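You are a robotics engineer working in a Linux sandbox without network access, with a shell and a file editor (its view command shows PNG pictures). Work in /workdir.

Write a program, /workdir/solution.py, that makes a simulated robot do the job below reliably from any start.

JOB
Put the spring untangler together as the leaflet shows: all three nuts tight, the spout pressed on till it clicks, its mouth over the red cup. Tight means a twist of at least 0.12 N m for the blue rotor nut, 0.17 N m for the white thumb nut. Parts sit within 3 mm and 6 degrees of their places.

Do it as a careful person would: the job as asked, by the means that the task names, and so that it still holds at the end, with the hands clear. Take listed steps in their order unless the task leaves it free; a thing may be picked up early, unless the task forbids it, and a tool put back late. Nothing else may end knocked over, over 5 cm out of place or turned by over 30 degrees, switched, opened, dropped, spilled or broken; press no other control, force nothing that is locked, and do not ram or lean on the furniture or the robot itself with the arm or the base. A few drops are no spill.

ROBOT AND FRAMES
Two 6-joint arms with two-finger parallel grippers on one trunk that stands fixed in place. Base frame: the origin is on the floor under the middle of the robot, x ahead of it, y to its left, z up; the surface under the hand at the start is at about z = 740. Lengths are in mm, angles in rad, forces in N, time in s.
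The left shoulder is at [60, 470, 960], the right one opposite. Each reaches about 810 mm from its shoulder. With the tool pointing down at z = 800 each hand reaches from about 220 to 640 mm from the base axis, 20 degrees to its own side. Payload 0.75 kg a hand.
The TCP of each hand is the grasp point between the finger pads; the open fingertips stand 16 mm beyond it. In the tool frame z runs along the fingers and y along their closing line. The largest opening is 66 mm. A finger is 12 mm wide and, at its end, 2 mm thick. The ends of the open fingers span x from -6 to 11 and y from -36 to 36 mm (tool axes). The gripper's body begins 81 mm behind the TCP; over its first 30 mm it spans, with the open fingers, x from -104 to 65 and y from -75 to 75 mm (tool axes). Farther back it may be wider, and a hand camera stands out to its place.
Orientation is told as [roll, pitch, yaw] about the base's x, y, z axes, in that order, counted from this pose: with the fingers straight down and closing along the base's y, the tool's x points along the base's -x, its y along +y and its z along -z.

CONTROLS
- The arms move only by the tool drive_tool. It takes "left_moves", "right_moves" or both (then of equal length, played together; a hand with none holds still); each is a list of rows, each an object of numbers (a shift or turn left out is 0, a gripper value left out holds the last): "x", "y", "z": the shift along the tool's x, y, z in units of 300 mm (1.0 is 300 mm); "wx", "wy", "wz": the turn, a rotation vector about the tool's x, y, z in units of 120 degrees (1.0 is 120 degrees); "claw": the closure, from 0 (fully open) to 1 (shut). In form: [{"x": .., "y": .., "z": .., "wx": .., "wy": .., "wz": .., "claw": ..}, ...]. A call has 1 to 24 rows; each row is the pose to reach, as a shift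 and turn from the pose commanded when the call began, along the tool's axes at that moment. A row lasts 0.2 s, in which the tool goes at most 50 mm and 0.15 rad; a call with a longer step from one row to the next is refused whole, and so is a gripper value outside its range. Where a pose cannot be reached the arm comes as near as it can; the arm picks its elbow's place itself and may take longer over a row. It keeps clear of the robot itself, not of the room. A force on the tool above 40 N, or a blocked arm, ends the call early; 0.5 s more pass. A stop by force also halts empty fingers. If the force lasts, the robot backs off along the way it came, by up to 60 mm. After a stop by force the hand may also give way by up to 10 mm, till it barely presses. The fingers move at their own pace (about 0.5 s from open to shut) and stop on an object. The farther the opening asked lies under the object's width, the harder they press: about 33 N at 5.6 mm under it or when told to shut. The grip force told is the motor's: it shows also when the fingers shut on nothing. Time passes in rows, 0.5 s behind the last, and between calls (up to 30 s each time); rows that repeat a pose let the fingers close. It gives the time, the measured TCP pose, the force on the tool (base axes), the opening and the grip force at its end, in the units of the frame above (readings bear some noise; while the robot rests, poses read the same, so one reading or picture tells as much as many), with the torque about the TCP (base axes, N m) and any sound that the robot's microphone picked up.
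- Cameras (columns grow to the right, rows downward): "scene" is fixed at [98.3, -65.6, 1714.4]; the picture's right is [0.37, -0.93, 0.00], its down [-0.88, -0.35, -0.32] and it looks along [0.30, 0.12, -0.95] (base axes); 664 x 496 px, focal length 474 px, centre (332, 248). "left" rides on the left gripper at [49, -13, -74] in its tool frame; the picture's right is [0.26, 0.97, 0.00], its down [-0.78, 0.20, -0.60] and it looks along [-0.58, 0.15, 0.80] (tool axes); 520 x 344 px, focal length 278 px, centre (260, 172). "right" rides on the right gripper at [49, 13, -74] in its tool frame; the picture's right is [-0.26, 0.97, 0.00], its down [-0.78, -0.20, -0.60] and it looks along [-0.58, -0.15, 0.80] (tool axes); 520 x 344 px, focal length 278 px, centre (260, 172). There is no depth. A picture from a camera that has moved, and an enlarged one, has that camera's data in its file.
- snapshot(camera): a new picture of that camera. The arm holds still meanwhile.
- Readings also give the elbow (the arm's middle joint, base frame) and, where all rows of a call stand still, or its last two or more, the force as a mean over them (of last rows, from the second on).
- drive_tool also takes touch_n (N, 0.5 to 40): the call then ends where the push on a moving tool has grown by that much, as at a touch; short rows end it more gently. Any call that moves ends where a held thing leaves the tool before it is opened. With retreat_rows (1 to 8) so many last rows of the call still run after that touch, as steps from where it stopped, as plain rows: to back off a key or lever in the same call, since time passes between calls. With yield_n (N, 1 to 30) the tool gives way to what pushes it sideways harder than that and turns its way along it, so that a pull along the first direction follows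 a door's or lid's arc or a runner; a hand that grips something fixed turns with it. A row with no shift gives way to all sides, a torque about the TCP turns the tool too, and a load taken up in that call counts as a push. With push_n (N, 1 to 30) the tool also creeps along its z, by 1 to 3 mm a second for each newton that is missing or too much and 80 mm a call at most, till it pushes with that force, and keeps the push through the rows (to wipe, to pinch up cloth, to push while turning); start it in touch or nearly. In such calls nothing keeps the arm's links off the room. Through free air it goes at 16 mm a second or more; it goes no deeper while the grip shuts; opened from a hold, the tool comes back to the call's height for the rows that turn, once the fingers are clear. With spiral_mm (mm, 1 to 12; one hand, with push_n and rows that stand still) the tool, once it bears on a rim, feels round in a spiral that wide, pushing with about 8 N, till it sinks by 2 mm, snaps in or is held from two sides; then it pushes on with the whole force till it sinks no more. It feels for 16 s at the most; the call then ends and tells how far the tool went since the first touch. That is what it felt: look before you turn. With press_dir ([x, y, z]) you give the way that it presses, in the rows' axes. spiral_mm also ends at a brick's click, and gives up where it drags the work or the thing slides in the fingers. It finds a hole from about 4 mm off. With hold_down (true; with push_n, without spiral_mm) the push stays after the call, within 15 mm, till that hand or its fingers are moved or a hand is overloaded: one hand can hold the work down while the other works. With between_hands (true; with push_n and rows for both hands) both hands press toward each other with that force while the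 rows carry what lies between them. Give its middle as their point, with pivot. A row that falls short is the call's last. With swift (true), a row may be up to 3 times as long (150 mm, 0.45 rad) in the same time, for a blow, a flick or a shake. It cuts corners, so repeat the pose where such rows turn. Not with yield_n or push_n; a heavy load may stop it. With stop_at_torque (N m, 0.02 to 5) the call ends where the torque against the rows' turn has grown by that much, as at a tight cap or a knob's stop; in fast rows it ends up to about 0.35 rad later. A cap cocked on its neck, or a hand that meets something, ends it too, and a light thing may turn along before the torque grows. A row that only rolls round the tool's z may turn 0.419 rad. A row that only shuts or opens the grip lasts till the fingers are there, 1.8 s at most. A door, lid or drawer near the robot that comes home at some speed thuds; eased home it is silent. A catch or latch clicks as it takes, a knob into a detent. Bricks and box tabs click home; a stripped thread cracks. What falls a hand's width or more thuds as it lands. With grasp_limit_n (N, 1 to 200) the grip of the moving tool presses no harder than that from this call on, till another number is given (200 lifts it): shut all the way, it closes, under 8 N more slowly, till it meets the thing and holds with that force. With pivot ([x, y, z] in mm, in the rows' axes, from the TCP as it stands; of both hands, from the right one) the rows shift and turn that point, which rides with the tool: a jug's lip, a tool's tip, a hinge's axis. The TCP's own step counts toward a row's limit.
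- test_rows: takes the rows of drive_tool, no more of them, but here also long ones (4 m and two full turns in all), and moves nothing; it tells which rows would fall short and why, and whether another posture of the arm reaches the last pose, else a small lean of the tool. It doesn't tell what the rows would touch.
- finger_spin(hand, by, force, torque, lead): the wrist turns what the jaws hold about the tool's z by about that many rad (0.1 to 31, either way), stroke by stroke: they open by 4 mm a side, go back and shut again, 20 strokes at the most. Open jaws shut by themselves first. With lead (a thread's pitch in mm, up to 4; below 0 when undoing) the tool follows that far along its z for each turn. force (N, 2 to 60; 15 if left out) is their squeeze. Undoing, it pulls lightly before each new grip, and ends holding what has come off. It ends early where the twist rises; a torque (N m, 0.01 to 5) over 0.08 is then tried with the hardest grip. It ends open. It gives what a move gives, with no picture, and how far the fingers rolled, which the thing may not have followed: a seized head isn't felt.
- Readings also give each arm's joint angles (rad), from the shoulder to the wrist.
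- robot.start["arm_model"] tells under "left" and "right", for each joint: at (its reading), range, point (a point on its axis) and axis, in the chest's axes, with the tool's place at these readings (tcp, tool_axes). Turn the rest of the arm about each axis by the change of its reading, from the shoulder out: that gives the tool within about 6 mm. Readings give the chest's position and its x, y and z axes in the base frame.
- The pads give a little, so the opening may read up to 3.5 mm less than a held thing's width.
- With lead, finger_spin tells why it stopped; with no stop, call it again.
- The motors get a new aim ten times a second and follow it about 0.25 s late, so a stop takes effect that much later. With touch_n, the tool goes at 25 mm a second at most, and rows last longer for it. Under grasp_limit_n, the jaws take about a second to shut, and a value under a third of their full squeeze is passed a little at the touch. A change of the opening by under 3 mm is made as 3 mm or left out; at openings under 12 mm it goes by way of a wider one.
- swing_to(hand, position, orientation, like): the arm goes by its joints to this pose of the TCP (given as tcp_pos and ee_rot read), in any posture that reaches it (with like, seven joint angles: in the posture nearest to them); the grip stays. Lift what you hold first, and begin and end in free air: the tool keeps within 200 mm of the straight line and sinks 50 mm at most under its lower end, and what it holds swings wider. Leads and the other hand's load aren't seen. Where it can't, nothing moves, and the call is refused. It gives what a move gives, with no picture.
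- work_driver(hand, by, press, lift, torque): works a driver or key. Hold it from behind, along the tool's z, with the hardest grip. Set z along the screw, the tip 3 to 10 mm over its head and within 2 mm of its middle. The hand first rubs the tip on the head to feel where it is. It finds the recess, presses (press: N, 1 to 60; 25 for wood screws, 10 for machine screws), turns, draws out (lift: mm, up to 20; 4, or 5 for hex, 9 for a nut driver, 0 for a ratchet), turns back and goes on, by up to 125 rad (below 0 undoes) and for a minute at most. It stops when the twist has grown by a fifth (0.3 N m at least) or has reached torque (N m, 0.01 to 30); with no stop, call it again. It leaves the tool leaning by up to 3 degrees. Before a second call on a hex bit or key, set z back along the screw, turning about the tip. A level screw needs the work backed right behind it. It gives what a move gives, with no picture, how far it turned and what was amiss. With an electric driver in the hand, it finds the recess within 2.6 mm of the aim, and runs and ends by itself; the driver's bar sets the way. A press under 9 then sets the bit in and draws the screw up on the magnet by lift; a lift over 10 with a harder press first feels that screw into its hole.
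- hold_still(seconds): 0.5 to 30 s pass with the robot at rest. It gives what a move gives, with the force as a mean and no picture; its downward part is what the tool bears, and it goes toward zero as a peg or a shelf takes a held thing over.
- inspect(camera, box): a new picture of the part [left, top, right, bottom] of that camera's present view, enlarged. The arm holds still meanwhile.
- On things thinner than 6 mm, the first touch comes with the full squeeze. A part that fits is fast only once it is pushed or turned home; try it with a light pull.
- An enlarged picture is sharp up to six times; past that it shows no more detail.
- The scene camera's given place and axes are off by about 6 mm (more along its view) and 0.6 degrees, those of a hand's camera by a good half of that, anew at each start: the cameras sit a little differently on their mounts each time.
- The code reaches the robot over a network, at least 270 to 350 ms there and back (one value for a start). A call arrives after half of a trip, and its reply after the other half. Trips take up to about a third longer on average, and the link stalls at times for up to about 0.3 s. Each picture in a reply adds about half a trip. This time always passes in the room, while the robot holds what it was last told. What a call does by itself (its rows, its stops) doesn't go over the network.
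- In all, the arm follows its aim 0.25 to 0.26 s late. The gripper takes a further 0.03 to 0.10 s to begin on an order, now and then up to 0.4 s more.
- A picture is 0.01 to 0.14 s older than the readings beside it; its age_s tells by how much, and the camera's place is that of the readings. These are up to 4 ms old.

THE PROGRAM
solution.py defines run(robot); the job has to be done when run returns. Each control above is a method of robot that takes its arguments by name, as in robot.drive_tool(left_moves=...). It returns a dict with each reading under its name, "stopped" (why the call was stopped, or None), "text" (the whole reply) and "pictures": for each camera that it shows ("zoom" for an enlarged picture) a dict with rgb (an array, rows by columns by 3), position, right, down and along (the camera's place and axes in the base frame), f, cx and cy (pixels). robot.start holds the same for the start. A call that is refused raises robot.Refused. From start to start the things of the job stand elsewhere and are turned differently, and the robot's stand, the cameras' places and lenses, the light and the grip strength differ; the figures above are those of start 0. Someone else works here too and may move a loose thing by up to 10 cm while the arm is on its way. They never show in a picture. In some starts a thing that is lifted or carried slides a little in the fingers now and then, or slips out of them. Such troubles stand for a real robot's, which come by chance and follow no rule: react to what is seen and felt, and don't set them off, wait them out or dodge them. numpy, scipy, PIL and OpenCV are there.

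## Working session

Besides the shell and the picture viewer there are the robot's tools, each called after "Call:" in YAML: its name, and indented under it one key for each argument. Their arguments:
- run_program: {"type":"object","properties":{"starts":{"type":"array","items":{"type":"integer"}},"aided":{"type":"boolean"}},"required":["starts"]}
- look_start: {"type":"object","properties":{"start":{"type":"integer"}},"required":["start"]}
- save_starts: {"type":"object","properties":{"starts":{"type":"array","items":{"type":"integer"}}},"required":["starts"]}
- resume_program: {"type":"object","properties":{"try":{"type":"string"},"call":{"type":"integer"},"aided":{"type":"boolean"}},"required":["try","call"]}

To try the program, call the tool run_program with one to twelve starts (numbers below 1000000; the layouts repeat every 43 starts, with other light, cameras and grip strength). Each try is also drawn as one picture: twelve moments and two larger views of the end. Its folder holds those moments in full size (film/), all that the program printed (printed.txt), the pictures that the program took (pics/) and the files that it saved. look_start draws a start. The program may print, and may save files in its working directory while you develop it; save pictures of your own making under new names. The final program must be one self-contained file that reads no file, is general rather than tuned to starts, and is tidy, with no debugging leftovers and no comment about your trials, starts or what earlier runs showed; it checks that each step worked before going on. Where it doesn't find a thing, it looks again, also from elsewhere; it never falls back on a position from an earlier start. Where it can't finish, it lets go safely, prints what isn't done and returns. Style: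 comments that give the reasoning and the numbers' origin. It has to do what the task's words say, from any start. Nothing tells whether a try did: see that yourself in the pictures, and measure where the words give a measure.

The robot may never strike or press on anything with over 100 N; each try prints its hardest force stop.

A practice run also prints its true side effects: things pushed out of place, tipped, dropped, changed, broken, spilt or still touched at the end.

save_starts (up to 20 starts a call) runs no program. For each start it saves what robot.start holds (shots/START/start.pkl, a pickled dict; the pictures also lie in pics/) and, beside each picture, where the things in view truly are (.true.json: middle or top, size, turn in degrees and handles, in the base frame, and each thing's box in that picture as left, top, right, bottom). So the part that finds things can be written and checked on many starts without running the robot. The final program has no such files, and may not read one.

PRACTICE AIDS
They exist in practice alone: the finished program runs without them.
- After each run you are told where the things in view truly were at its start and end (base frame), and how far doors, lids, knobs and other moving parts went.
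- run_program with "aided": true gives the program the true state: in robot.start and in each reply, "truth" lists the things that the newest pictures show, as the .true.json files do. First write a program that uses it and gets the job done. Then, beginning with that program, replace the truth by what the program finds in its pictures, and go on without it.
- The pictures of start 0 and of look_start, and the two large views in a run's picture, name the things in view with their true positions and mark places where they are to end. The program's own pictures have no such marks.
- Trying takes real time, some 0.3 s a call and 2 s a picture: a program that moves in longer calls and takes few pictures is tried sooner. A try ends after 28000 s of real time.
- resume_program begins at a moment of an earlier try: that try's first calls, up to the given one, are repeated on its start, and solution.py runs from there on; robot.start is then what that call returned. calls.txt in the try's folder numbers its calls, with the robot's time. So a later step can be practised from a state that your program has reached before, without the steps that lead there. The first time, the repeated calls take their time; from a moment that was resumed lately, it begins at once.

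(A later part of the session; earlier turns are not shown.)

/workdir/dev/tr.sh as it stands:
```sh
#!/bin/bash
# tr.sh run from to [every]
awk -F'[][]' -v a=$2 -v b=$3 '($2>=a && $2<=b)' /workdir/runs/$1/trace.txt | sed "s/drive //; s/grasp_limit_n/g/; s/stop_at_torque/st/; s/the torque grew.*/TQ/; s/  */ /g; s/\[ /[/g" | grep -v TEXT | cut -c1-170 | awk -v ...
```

```bash
cd /workdir && cat src/30_vision.py; sed -n 130,146p src/20_shapes.py
```

```text
# -------------------------------------------------------------------------------------- vision

# Colours are told in log(R/G), log(B/G) and log brightness. The table's green, the commonest colour
# of any view, gives each camera's cast: neutral grey lies this far from it.
GREY_FROM_GREEN = np.array([0.24, 0.17, 0.0])
# Hue (degrees), its half width and the least strength of each paint in that plane.
PAINTS = {"orange": (-52, 16, 0.62), "red": (-8, 18, 0.5), "yellow": (-83, 12, 0.85),
          "blue": (139, 28, 0.35), "green": (-143, 20, 0.17), "wood": (-55, 18, 0.3)}
WAYS = 8                                              # edge directions that are told apart


def ramp(v, low, high):
    return np.clip((v - low) / (high - low), 0, 1)


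def log_colour(rgb):
    v = np.log(cv2.GaussianBlur(rgb.astype(np.float32), (0, 0), 0.9) + 6)
    return np.dstack([v[..., 0] - v[..., 1], v[..., 2] - v[..., 1], v.mean(2)])


def table_colour(rgb):
    """The table's log colour and the share of the picture that it fills."""
    v = log_colour(rgb)
    green = (v[..., 0] < -0.07) & (v[..., 1] < -0.13) & (v[..., 2] > 3.5)
    return (np.median(v[green], axis=0), green.mean()) if green.any() else (None, 0.0)


class Picture:
    def __init__(self, data, green, camera=None):
        self.rgb, self.f, self.green, self.camera = data["rgb"], float(data["f"]), green, camera
        self.q = self.opening = None                  # of the arm that carries the camera
        self.centre = np.array([data["cx"], data["cy"]]) - 0.5
        self.size = np.array(self.rgb.shape[1::-1])
        axes = np.array([data["right"], data["down"], data["along"]]).T
        self.told = pose(data["position"], Rotation.from_matrix(axes).as_matrix())
        self.pose = self.told                         # replaced by the calibrated pose
        self.blinds = []                              # (shape, pose in the camera's frame)
        self.cache = {}
        self.grain = float(np.median(np.linalg.norm(self.soft[2:] - self.soft[:-2], axis=2))) / 2

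    @property
    def soft(self):
        """The picture smoothed; the square root evens out the grain between light and dark."""
        if "soft" not in self.cache:
            self.cache["soft"] = np.sqrt(cv2.GaussianBlur(self.rgb.astype(np.float32), (0, 0), 0.9) + 4)
        return self.cache["soft"]

    def pixels(self, in_camera):
        return self.centre + self.f * in_camera[..., :2] / np.maximum(in_camera[..., 2:], 1.0)

    def project(self, points):
        return self.pixels(apply(inv(self.pose), points))

    def inside(self, uv, margin=3):
        return ((uv >= margin) & (uv <= self.size - 1 - margin)).all(-1)

    def colour(self, name):
        """How well each pixel matches a colour, 0 to 1."""
        if "hue" not in self.cache:
            v = log_colour(self.rgb) - (self.green + GREY_FROM_GREEN).astype(np.float32)
            self.cache["hue"] = (np.arctan2(v[..., 1], v[..., 0]) / DEG,
                                 np.hypot(v[..., 0], v[..., 1]), v[..., 2])
        if name not in self.cache:
            hue, strength, light = self.cache["hue"]

            def near(middle, width):
                return ramp(abs((hue - middle + 180) % 360 - 180), 1.4 * width, 0.8 * width)
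            if name in PAINTS:
                middle, width, least = PAINTS[name]
                match = near(middle, width) * ramp(strength, 0.6 * least, 1.1 * least)
            elif name == "glass":                     # the drum turns the green behind it bluish
                match = near(172, 22) * ramp(strength, 0.07, 0.13) * ramp(strength, 0.45, 0.3)
            else:
                low, high = {"grey": (-0.5, -0.2), "white": (-0.1, 0.3), "dark": (-0.1, -0.4)}[name]
                match = ramp(strength, 0.2, 0.11) * ramp(light, low, high)
            self.cache[name] = match.astype(np.float32)
        return self.cache[name]

    def evidence(self, blur, colours):
        """Maps of edge strength for each direction, then of the colours, at half size."""
        if "ways" not in self.cache:
            gx, gy = (cv2.Sobel(self.soft, -1, *d, ksize=5) / 128 for d in ((1, 0), (0, 1)))
            xx, xy, yy = ((a * b).sum(2) for a, b in ((gx, gx), (gx, gy), (gy, gy)))
            xx, xy, yy = (cv2.GaussianBlur(m, (0, 0), 1.0) for m in (xx, xy, yy))
            scale = xx + yy + (0.03 + 1.5 * self.grain) ** 2
            self.cache["ways"] = [
                np.maximum(((xx - yy) * c + 2 * xy * s) / scale, 0) ** 2
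                for c, s in np.float32([(np.cos(a), np.sin(a)) for a in np.arange(WAYS) * 2 * PI / WAYS])]
        key = (blur, tuple(colours))
        if key not in self.cache:
            def smooth(m, sigma):
                half = cv2.resize(m.astype(np.float32), None, fx=0.5, fy=0.5,
                                  interpolation=cv2.INTER_AREA)
                return cv2.GaussianBlur(half, (0, 0), max(sigma / 2, 0.3))
            # Busy backgrounds such as the leaflet have edges everywhere: only the excess counts.
            busy = smooth(np.mean(self.cache["ways"], axis=0), 10)
            maps = [(smooth(m, blur) - busy) * (1 + blur / 4) for m in self.cache["ways"]]
            maps += [smooth(self.colour(name), blur / 2) - 0.3 for name in colours]
            self.cache[key] = np.pad(np.array(maps), ((0, 0), (1, 1), (1, 1)))
        return self.cache[key]

    def look_up(self, maps, layer, uv):
        u = np.clip(uv[..., 0] * 0.5 + 1.25, 0, maps.shape[2] - 1).astype(np.int32)
        v = np.clip(uv[..., 1] * 0.5 + 1.25, 0, maps.shape[1] - 1).astype(np.int32)
        return maps[layer, v, u]

    def crossings(self, uv, normal, reach):
        """Edge strength along each normal, out to `reach` pixels either way."""
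        steps = np.arange(-reach - 1, reach + 2)[None, :, None]
        along, total = np.c_[-normal[:, 1], normal[:, 0]], 0
        for side in (-3, -1.5, 0, 1.5, 3):
            at = (uv[:, None] + steps * normal[:, None] + side * along[:, None]).astype(np.float32)
            total = total + cv2.remap(self.soft, at[..., 0], at[..., 1], cv2.INTER_CUBIC,
                                      borderMode=cv2.BORDER_REPLICATE)
        return np.linalg.norm(total[:, 2:] - total[:, :-2], axis=2) / 10


class Sight:
    """What one picture should show of a body: a list of (shape, pose on the body)."""

    def __init__(self, picture, body, T, others=()):
        self.picture = picture
        self.to_camera = inv(picture.pose) @ T
        eye = inv(self.to_camera)[:3, 3]
        solids = [(s, inv(A), -0.3) for s, A in body]
        solids += [(s, inv(A) @ T, 1.0) for s, A in others]
        solids += [(s, inv(A) @ self.to_camera, 1.5) for s, A in picture.blinds]

        def shown(P, own=True):
            in_camera = apply(self.to_camera, P)
            ok = (in_camera[:, 2] > 15) & picture.inside(picture.pixels(in_camera))
            for shape, A, grow in solids[0 if own else len(body):]:
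                ok[ok] = ~shape.hides(apply(A, P[ok]), apply(A, eye), grow)
            return ok
        edges = [(s.edges(apply(inv(A), eye)), A) for s, A in body]
        P = np.vstack([apply(A, p) for (p, _), A in edges])
        tangents = np.vstack([t @ A[:3, :3].T for (_, t), A in edges])
        ok = shown(P)
        self.points, self.in_camera = P[ok], apply(self.to_camera, P[ok])
        self.uv = picture.pixels(self.in_camera)
        t = picture.pixels(apply(self.to_camera, P[ok] + 0.05 * tangents[ok])) - self.uv
        self.normal = np.c_[t[:, 1], -t[:, 0]] / (np.linalg.norm(t, axis=1, keepdims=True) + 1e-12)
        spots = np.vstack([apply(A, s.spots) for s, A in body])
        facing = np.vstack([s.spot_normals @ A[:3, :3].T for s, A in body])
        any_side = ~facing.any(1)
        ok = np.where(any_side, shown(spots, own=False), shown(spots + 0.5 * facing)
                      & ((facing * (eye - spots)).sum(1) > 0.15 * norm(eye)))
        self.spots = spots[ok]
        self.colours = [c for c, k in zip(sum((s.colours for s, _ in body), []), ok) if k]

    def slopes(self):
        """Pixels that each edge point moves along its normal for a six-vector of the body."""
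        c, n = self.in_camera, self.normal
        g = np.c_[n / c[:, 2:], -(n * c[:, :2]).sum(1) / c[:, 2] ** 2] @ self.to_camera[:3, :3]
        return self.picture.f * np.c_[g, np.cross(self.points, g)]

    def offsets(self, sigma):
        """Distance to the likeliest edge along each normal, and a weight (0 where none shows)."""
        reach = int(2.5 * sigma + 2)
        E = self.picture.crossings(self.uv, self.normal, reach)
        steps, middle = np.arange(1 - reach, reach), E[:, 1:-1]
        floor = 0.015 + 1.2 * self.picture.grain
        peak = (middle >= E[:, :-2]) & (middle > E[:, 2:]) & (middle > floor)
        merit = peak * np.sqrt(np.minimum(middle, 0.5)) * np.exp(-0.5 * (steps / sigma) ** 2)
        i, j = np.arange(len(E)), merit.argmax(1)
        a, b, c = E[i, j], E[i, j + 1], E[i, j + 2]
        found = merit.max(1) > 0
        between = np.where(found, 0.5 * (a - c) / np.minimum(a - 2 * b + c, -1e-9), 0)
        return steps[j] + between, found * ramp(b, 0.5 * floor, 0.15 + 2 * floor)

    def merit(self, R, p, blur):
        """Evidence for the body moved by each of the turns R and shifts p."""
        names = sorted(set(self.colours))
        skip = max(1, len(self.points) // 220)
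        n = self.normal[::skip]
        layer = np.r_[np.round(np.arctan2(n[:, 1], n[:, 0]) / PI * WAYS) % WAYS,
                      [WAYS + names.index(c) for c in self.colours]].astype(int)
        weight = np.r_[np.full(len(n), 1 / max(len(n), 1)),
                       np.full(len(self.spots), 0.6 / max(len(self.spots), 8))]
        P = np.vstack([self.points[::skip], self.spots]).astype(np.float32)
        C = self.to_camera
        moved = P @ (C[:3, :3] @ R).transpose(0, 2, 1).astype(np.float32)
        moved += apply(C, p)[:, None].astype(np.float32)
        maps = self.picture.evidence(blur, names)
        return self.picture.look_up(maps, layer, self.picture.pixels(moved)) @ weight

    def paint_match(self):
        if not len(self.spots):
            return 0.0
        uv = self.picture.pixels(apply(self.to_camera, self.spots)).round().astype(int)
        return float(np.mean([self.picture.colour(c)[v, u] for c, (u, v) in zip(self.colours, uv)]))


class Fit:
    """A fitted pose. `edges` is the share of its edges found, `paint` that of its colours."""

    def __init__(self, T, information, edges, paint, count):
        self.T, self.information = T, information
        self.edges, self.paint, self.count = edges, paint, count
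        self.merit = edges + 0.4 * paint


def settle(pictures, body, T, prior, cov, others=(), sigmas=(3, 2, 1.5, 1.2, 1)):
    """Robust least squares on the edges nearest to where the pose T puts them."""
    stiff = np.linalg.inv(cov)
    for sigma in sigmas:
        sights = [s for s in (Sight(p, body, T, others) for p in pictures) if len(s.points)]
        if not sights:
            return Fit(T, np.zeros((6, 6)), 0.0, 0.0, 0)
        d, w = (np.concatenate(v) for v in zip(*(s.offsets(sigma) for s in sights)))
        J, x, off = np.vstack([s.slopes() for s in sights]), np.zeros(6), gap(T, prior)
        for _ in range(4):
            # Neighbouring points err together, so each counts as good to about 1.5 px only.
            weight = 0.45 * w / (1 + ((d - J @ x) / (0.6 * sigma)) ** 2)
            information = J.T @ (weight[:, None] * J)
            x = np.linalg.solve(information + stiff, J.T @ (weight * d) + stiff @ off)
        T = T @ nudge(x)
    found = np.exp(-0.5 * ((d - J @ x) / 0.9) ** 2) * np.minimum(2 * w, 1)
    return Fit(T, information, float(found.mean()), np.mean([s.paint_match() for s in sights]),
               len(d))


def fit(pictures, body, prior, cov, others=(), rivals=3):
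    """The body's pose near `prior`: a population search on blurred evidence, then `settle`."""
    sights = [s for s in (Sight(p, body, prior, others) for p in pictures) if len(s.points) > 8]
    if not sights:
        return Fit(prior, np.zeros((6, 6)), 0.0, 0.0, 0)
    root = np.linalg.cholesky(cov)
    moves = np.vstack([s.slopes() for s in sights]) @ root
    # Steps are scaled so that each direction moves the edges by about the present blur.
    power, axes = np.linalg.eigh(moves.T @ moves / len(moves))
    reach = np.sqrt(power.clip(1e-9))
    rng = np.random.default_rng(0)
    z = np.vstack([np.zeros(6), 1.3 * rng.normal(size=(min(int(60 * reach[-1]) + 200, 2500), 6))])
    for blur in [b for b in (12, 6, 3) if b < reach[-1]] + [1.5]:
        for size in (1.0, 0.6, 0.35):
            x = z @ root.T
            merit = sum(s.merit(turn(x[:, 3:]), x[:, :3], blur) for s in sights) / len(sights)
            z = z[np.argsort(0.003 * (z * z).sum(1) - merit)]
            best = []                                 # unlike leaders, so that rivals stay alive
            for candidate in z[:200]:
                if len(best) < 12 and all(norm((candidate - b) @ axes * reach) > size * blur
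                                          for b in best):
                    best.append(candidate)
            best = np.array(best)
            step = np.minimum(size * blur / reach, 0.6) * rng.normal(size=(420, 6))
            parents = (len(best) * rng.random(420) ** 2).astype(int)
            z = np.vstack([best, best[parents] + step @ axes.T])
    starts = [prior @ nudge(root @ b) for b in best[:1]]
    starts += [prior @ nudge(root @ b) for b in best[1:]
               if norm((b - best[0]) @ axes * reach) > 2][:rivals - 1]
    rough = [settle(pictures, body, T, prior, cov, others, (2.5, 1.5)) for T in starts]
    return settle(pictures, body, max(rough, key=lambda f: f.merit).T, prior, cov, others,
                  (1.5, 1.2, 1))


def tempered(name, found, prior, cov, eye):
    """One picture tells distance only by apparent size, and an edge may show 0.3 mm off. So along
    the line of sight the prior gets back some of the say that the fit has taken from it."""
    ray = apply(inv(found.T), eye) - middle_of(name, np.eye(4))
    noise = spread(0.1, 0.1)
    noise[:3, :3] += np.outer(ray, ray) * (0.6 / np.ptp(skin(name)[:, :2], axis=0).min()) ** 2
    stiff, kept = np.linalg.inv(cov), np.linalg.inv(np.eye(6) + found.information @ noise)
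    return found.T @ nudge(np.linalg.solve(kept @ found.information + stiff,
                                           (np.eye(6) - kept) @ stiff @ gap(found.T, prior)))


def scan(picture, name, body, cell):
    """(merit, rest, pose) of the likeliest ways in which a thing rests with its middle in this cell."""
    middle, radius = cell.mean(0), size_of(name)
    scale, blur = picture.f / norm(middle - picture.pose[:3, 3]), 1.2 + 0.08 * radius
    spots = np.mgrid[cell[0, 0]:cell[-1, 0]:1.4 * blur, cell[0, 1]:cell[-1, 1]:1.4 * blur,
                     TABLE:TABLE + 1].reshape(3, -1).T
    uv = picture.project(spots + UP * skin(name)[:, 2].mean() * (name != "spout"))
    spots, uv = spots[picture.inside(uv)], uv[picture.inside(uv)].astype(int)
    if name != "drum":                                # its colour depends on what is behind it
        colour = picture.colour(colour_of(name))
        near, far = (cv2.blur(colour, (int(k * radius * scale) + 1,) * 2)[uv[:, 1], uv[:, 0]]
                     for k in (1.4, 5))
        spots = spots[(near > 0.12) & ((far < 0.55) | (radius > 30))]     # else it is the leaflet
    found = []
    for number, rest in enumerate(RESTS[name] if len(spots) else []):
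        still = name not in SAME and abs(rest[2, 2]) > 0.99
        for yaw in np.arange(0, 1 if still else 90 if name == "rotor" else 360, 10) * DEG:
            T = flat(*spots.mean(0)[:2], yaw) @ rest
            sight, shifts = Sight(picture, body, T), (spots - spots.mean(0))
            if len(sight.points) > 8:
                merit = sight.merit(np.eye(3)[None].repeat(len(spots), 0), shifts @ T[:3, :3],
                                    round(blur * scale, 0) + 0.5)
                for _ in range(2):
                    k = merit.argmax()
                    found.append((merit[k], number, pose(shifts[k]) @ T))
                    merit[np.linalg.norm(spots - spots[k], axis=1) < radius] = -np.inf
    return found


def spill(picture, name, T):
    """The share of a thing's colour just outside its outline: high on a patch that is too big."""
    uv = picture.project(apply(T, skin(name))).astype(np.int32)
    outside = cv2.fillConvexPoly(np.ones(picture.rgb.shape[:2], np.uint8), cv2.convexHull(uv), 0)
    mm = cv2.distanceTransform(outside, cv2.DIST_L2, 3) * norm((T - picture.pose)[:3, 3]) / picture.f
    ring = (mm > 2) & (mm < 7)
    return float(picture.colour(colour_of(name))[ring].mean()) if ring.any() else 0.0


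def alone(name):
    return [(SHAPES[name], np.eye(4))]


def seen_from(camera, T, shift, degrees):
    """What a camera's pose error means as an error of the body at T."""
    A = adjoint(inv(T) @ camera)
    return A @ spread(shift, degrees) @ A.T
                out.append(np.linspace(a + t * (b - a), a + t * (c - a),
                                       int(t * norm(c - b) / step) + 2))
        ways = np.array([unit(v) for v in np.mgrid[-1:2, -1:2, -1:2].reshape(3, -1).T if v.any()])
        out = np.vstack(out + [centre + r * ways for centre, r in self.balls])
        return out[np.unique((out / (0.7 * step)).round(), axis=0, return_index=True)[1]]


# All sizes below were measured by fitting these same edges to close-ups from many sides. A part's
# origin is the middle of its underside, and z points up as it sits in the finished untangler.
RING_TOP, DISC_TOP, COLLAR_TOP, SHAFT_TIP, ROD_TIP = 72.0, 76.2, 80.2, 109.6, 166.0
ROD_Y, DISH_X, DISH_FLOOR, DISH_TOP = 52.0, 92.0, 72.0, 78.0
ROTOR_HEIGHT, DRUM_HEIGHT, LID_THICK = 16.0, 70.0, 8.0
SOCKET_X, SOCKET_TOP, SPIGOT_X, SPIGOT_TOP = -18.0, 22.0, 24.0, 20.0
SPOUT_RISE, SPOUT_SPAN, SPOUT_COLLAR, FUNNEL_SUNK = 33.0, 67.0, 15.7, 17.0
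PLATE = np.array([(-58, -62), (126, -62), (126, 62), (-58, 62)], float)
```

```bash
cd /workdir && python3 dev/sh.py 030_start1 3 1 0311_blue 0316_blue 0336_blue 0365_blue 0589_blue 0594_blue 2>&1 | tail -2; cat dev/sh.py | head -20
```

```text
    h=max(i.shape[0] for i in ims); w=max(i.shape[1] for i in ims); M=np.zeros((h*((len(ims)+c-1)//c),w*c,3),np.uint8)
ValueError: max() iterable argument is empty
import sys,glob,cv2,numpy as np
# usage: sh.py run cols scale pattern... 
run=sorted(glob.glob('/workdir/runs/%s*'%sys.argv[1]))[-1]; c=int(sys.argv[2]); k=float(sys.argv[3]); fs=[]
for p in sys.argv[4:]: fs+=sorted(glob.glob(run+'/'+p))
ims=[cv2.resize(cv2.imread(f),None,fx=k,fy=k,interpolation=cv2.INTER_AREA) for f in fs]
h=max(i.shape[0] for i in ims); w=max(i.shape[1] for i in ims); M=np.zeros((h*((len(ims)+c-1)//c),w*c,3),np.uint8)
for j,(i,f) in enumerate(zip(ims,fs)):
    cv2.putText(i,f.split('/')[-1][:-4],(3,12),0,.45,(0,255,255)); M[(j//c)*h:(j//c)*h+i.shape[0],(j%c)*w:(j%c)*w+i.shape[1]]=i
cv2.imwrite('/workdir/pics/a.png',M); print(len(fs),M.shape)
```

```bash
cd /workdir && sed -i "s#run=sorted(glob.glob('/workdir/runs/%s\*'%sys.argv\[1\]))\[-1\]#run=sorted(glob.glob('/workdir/runs/%s*'%sys.argv[1]))[0]#" dev/sh.py && python3 dev/sh.py 030_start1 3 1 'fits/0311_*' 'fits/0316_*' 'fits/0336_*' 'fits/0365_*' 'fits/0589_*' 'fits/0594_*'; dev/tr.sh 030_start1 300 311 | cut -c1-130; dev/tr.sh 030_start1 400 600 | grep "fit blue"
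```

```text
6 (688, 1560, 3)
[300] l 19 [263.2 90.7 815.5] F [0.2 -2.1 3.1] M [0.19 0.05 0. ] o 35.8 0.0 
[301] l 2 [262.7 90.7 814.9] F [-0.5 -1. 3.3] M [0.19 0.05 -0.03] o 65.8 0.2 
[303] fit blue nut left f946 e0.72 p0.95 n127 [0.4 -0.26 -1.49] [0.14 0.18 0. ] [261.86 89.71 738.47] 0.2s
[304] l 2 [262.2 90.9 814.4] F [-0.1 0.7 1.2] M [0.08 -0.04 -0.04] o 35.8 0.0 
[305] l 5 [263. 89.7 782.2] F [0. -1.2 3. ] M [0.19 0.08 -0.03] o 35.8 0.0 
[305] home True 0
[306] fit blue nut left f1050 e0.57 p0.95 n127 [0.46 -0.29 -1.48] [0.21 0.16 -0. ] [261.76 89.67 738.4 ] 0.1s
[307] l 7 [263. 89.9 760.8] F [0. -0.8 3.2] M [0.17 0.08 0.01] o 35.8 0.1 
[307] home True 0
[308] l 2 [262.8 90.1 760.5] F [0.2 -0.3 7.1] M [0.15 -0.01 -0.02] o 22.7 33.1 {'g': 200} 
[309] l 5 [261.8 92.1 771.5] F [1.6 -1.8 -4.1] M [-0.2 -0.03 0.03] o 22.7 32.0 
[310] l 6 [261.7 91.7 798.7] F [-0.2 0.6 -4.8] M [-0.17 -0.12 -0.01] o 22.7 33.0 
[311] fit blue nut left f758 e0.64 p0.95 n101 [-0.47 -0.26 -0.34] [0.37 0.97 0. ] [261.09 92.31 777.68] 0.1s
[441] fit blue nut left f796 e0.53 p0.95 n92 [-0.11 -0.76 -0.12] [1.69 1.54 0. ] [438.84 178.52 863.57] 0.1s
[459] fit blue nut left f807 e0.58 p0.95 n89 [-0.38 -0.04 -0.19] [1.75 1.76 -0. ] [437.57 175.27 844.19] 0.1s
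[492] fit blue nut left f810 e0.65 p0.94 n80 [-0.08 0.22 0.04] [2.37 1.59 0. ] [438.02 175.33 844.33] 0.1s
[528] fit blue nut left f812 e0.60 p0.95 n87 [-0.53 0.28 -0.28] [2.62 3.02 -0. ] [437.96 175.41 844.73] 0.1s
[568] fit blue nut left f821 e0.60 p0.95 n88 [-0.1 -0.34 -0.2 ] [0.62 0.96 0. ] [439.67 174.84 844.36] 0.1s
[589] fit blue nut left f1039 e0.57 p0.96 n128 [-0.74 0.97 2.23] [1.17 -0.35 -0. ] [441.26 175.29 844.22] 0.1s
[594] fit blue nut left f914 e0.43 p0.82 n126 [-0.81 -0.04 3.41] [-0.02 -0.02 0. ] [441.87 174.5 845.4 ] 0.1s
```

View /workdir/pics/a.png

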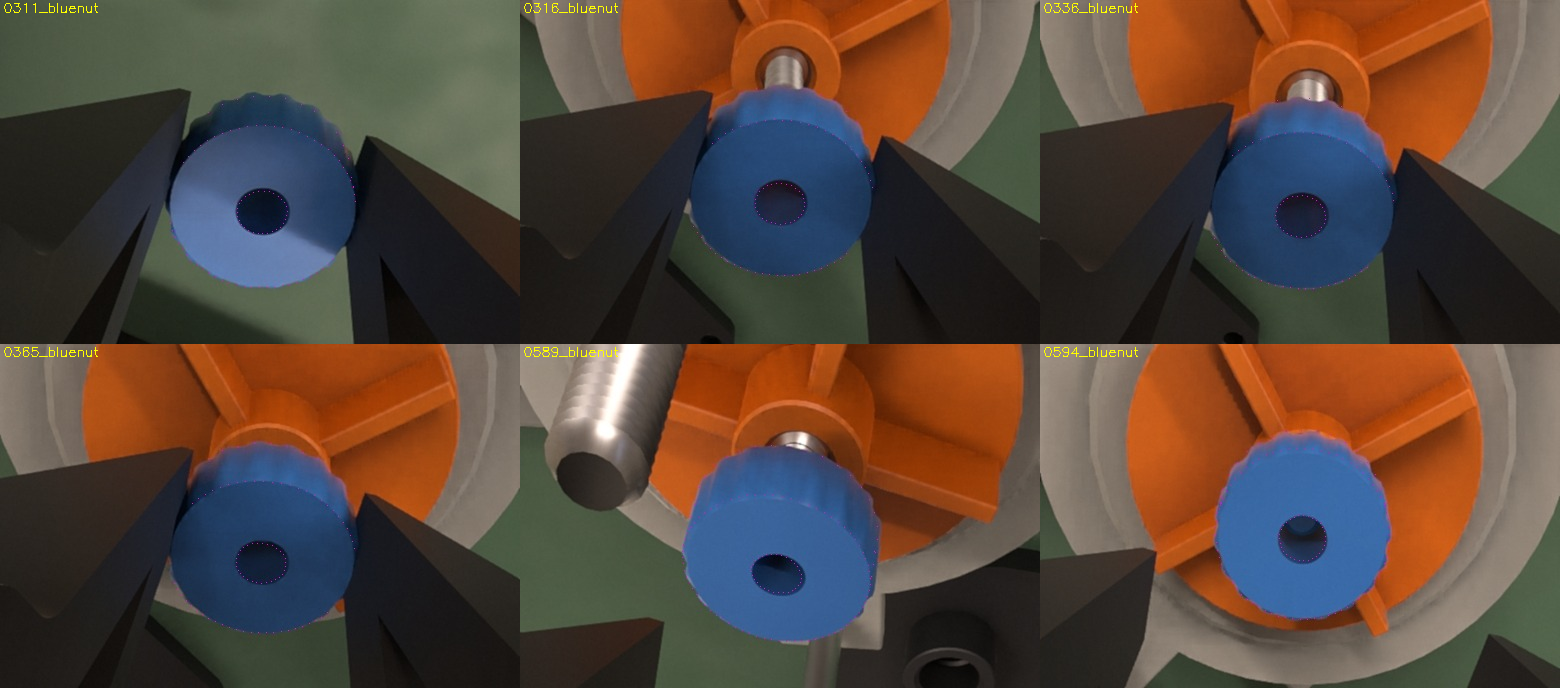

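```bash
cd /workdir && for f in runs/029*/trace.txt runs/030*/trace.txt runs/028*/trace.txt; do grep -n "has slipped" $f | while IFS=: read n rest; do echo "== $f $rest"; sed -n "$((n-9)),$((n-1))p" $f | grep -v TEXT | sed "s/drive //; s/ F .* o / o /; s/  */ /g; s/; the commanded.*//" | cut -c1-120; done; done 2>/dev/null | head -120
```

```text
== runs/029_start18/trace.txt [480] #   the lid has slipped out of the fingers
[474] home True 0
[475] fit lid left f470 e0.84 p0.99 n238 [ 0.14 -0.21 0.07] [-0.13 0.25 -0.05] [345.54 305.99 739.88] 0.1s
[476] l 6 [331.2 311.8 768.4] o 37.9 0.1 
[476] home True 0
[477] l 2 [331.4 311.8 768. ] o 23.2 33.0 {'grasp_limit_n': 200} 
[478] l 5 [329.4 313.4 780.2] o 23.2 33.2 
[479] l 6 [330.5 312.1 806.6] o 0.0 26.1 stopped in row 6 (left hand): the held thing left the tool
[480] l 2 [330.5 312.1 806.6] o 30.0 0.1 {'grasp_limit_n': 200} 
== runs/030_start13/trace.txt [213] #   the lid has slipped out of the fingers
[207] r 1 [336.2 154.5 767.7] o 38.0 0.0 
[207] home True 5
[208] r 2 [337.4 153.6 767.7] o 24.0 32.3 {'grasp_limit_n': 200} 
[209] r 5 [336.8 149.7 772.1] o 24.0 31.9 
[210] r 7 [336.9 150.6 797.9] o 24.0 32.1 
[211] fit lid right f390 e0.74 p0.93 n172 [0.17 0.21 0.14] [-0.09 -0.03 -0.95] [357.83 149.22 769.98] 0.1s
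[212] r 21 [342.1 142.3 887.1] o 0.0 25.4 stopped in row 6 (right hand): the held thing left the tool
[213] r 2 [341.4 144. 887.9] o 30.0 0.1 {'grasp_limit_n': 200} 
== runs/030_start6/trace.txt [1041] #   the funnel has slipped out of the fingers
[1035] r 2 [ 584.2 -125.1 808.1] o 54.1 10.3 {'grasp_limit_n': 12} 
[1036] r 5 [ 583.5 -125.4 817.4] o 54.1 9.5 
[1037] r 6 [ 584.9 -125.4 843.6] o 54.1 9.3 
[1038] fit funnel right f480 e0.82 p0.98 n276 [-0.12 0.24 0.14] [ 0.93 0.22 -0. ] [ 589.66 -124.63 787.29] 0.1s
[1039] r 22 [ 585.9 -126.6 961.1] o 28.2 0.1 stopped in row 6 (right hand): the held thing left the tool
[1039] # the right arm was stopped: stopped in row 6 (right hand): the held thing left the tool
[1040] r 21 [ 250.6 -399.2 1102.5] o 0.0 11.7 
[1041] r 2 [ 249.8 -399.4 1103. ] o 29.9 0.1 {'grasp_limit_n': 200} 
== runs/030_start6/trace.txt [1075] #   the funnel has slipped out of the fingers
[1069] home True 2
[1070] r 2 [ 545.3 -126.9 788.9] o 53.7 9.7 {'grasp_limit_n': 12} 
[1071] r 5 [ 543.2 -128.1 796.9] o 53.7 9.8 
[1072] r 7 [ 543.8 -129.1 824.2] o 36.0 0.0 stopped in row 7 (right hand): the held thing left the tool
[1072] # the right arm was stopped: stopped in row 7 (right hand): the held thing left the tool
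[1073] r 24 [ 332.6 -350.9 1082.1] o 0.0 21.2 
[1074] r 7 [ 249.1 -398.5 1101.6] o 0.0 21.1 
[1075] r 2 [ 248.6 -398.8 1101.5] o 29.9 0.0 {'grasp_limit_n': 200} 
== runs/030_start7/trace.txt [187] #   the lid has slipped out of the fingers
[180] home True 2
[181] l 2 [397.7 191.6 763.1] o 23.4 32.8 {'grasp_limit_n': 200} 
[182] l 5 [396.3 193.1 772.8] o 23.4 33.1 
[183] l 6 [395.9 192.9 798.4] o 24.7 0.2 
[184] fit lid left f345 e0.25 p0.90 n176 [-1.42 1.66 -0.7 ] [-2.21 -1.41 6.49] [401.32 183.37 774.22] 0.1s
[185] fit lid left f278 e0.38 p0.75 n188 [-3.37 4.53 -8.33] [ 6.23 -7.07 6.3 ] [404.06 185.43 766.57] 0.1s
[186] l 24 [396.9 191. 800.5] o 0.0 25.5 stopped in row 1 (left hand): the held thing left the tool
[187] l 2 [397. 190.6 800.3] o 30.1 0.0 {'grasp_limit_n': 200} 
== runs/030_start7/trace.txt [834] #   the cup has slipped out of the fingers
[828] r 2 [ 408. -173.6 785.2] o 46.6 9.9 {'grasp_limit_n': 12} 
[829] r 5 [ 407.1 -174. 794.8] o 46.6 10.0 
[830] r 6 [ 407. -173.6 820.9] o 46.6 9.8 
[831] fit cup right f425 e0.91 p1.00 n238 [-0.9 -0.18 -0.22] [-0.27 -0.11 -0. ] [ 403.77 -175.27 775.49] 0.2s
[832] r 17 [357.8 -58. 837.5] o 25.7 0.1 stopped in row 11 (right hand): the held thing left the tool
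[832] # the right arm was stopped: stopped in row 11 (right hand): the held thing left the tool
[833] r 21 [ 249.6 -400.6 1100.2] o 0.0 8.9 
[834] r 2 [ 249. -401.1 1100.5] o 30.1 0.1 {'grasp_limit_n': 200} 
== runs/028_start13/trace.txt [591] #   the drum has slipped out of the fingers
[584] l 7 [315. 201.6 811.4] o 15.8 0.1 
[584] home True 0
[585] l 2 [314.9 201.6 811. ] o 1.5 31.5 {'grasp_limit_n': 200} 
[586] l 5 [313.4 202.5 822.6] o 1.5 32.0 
[587] l 6 [314.3 202.1 847.5] o 1.5 31.8 
[588] fit drum left f406 e0.80 p0.17 n284 [ 0.44 0.05 -0.26] [-0.58 -0.52 -0. ] [278.2 218.93 777.4 ] 0.1s
[589] l 24 [369.4 164.8 939.7] o 1.2 32.3 
[590] l 13 [402.4 146.7 925.8] o 1.2 32.1 
[591] l 2 [401.8 146.8 923.6] o 30.2 0.1 {'grasp_limit_n': 200} 
```

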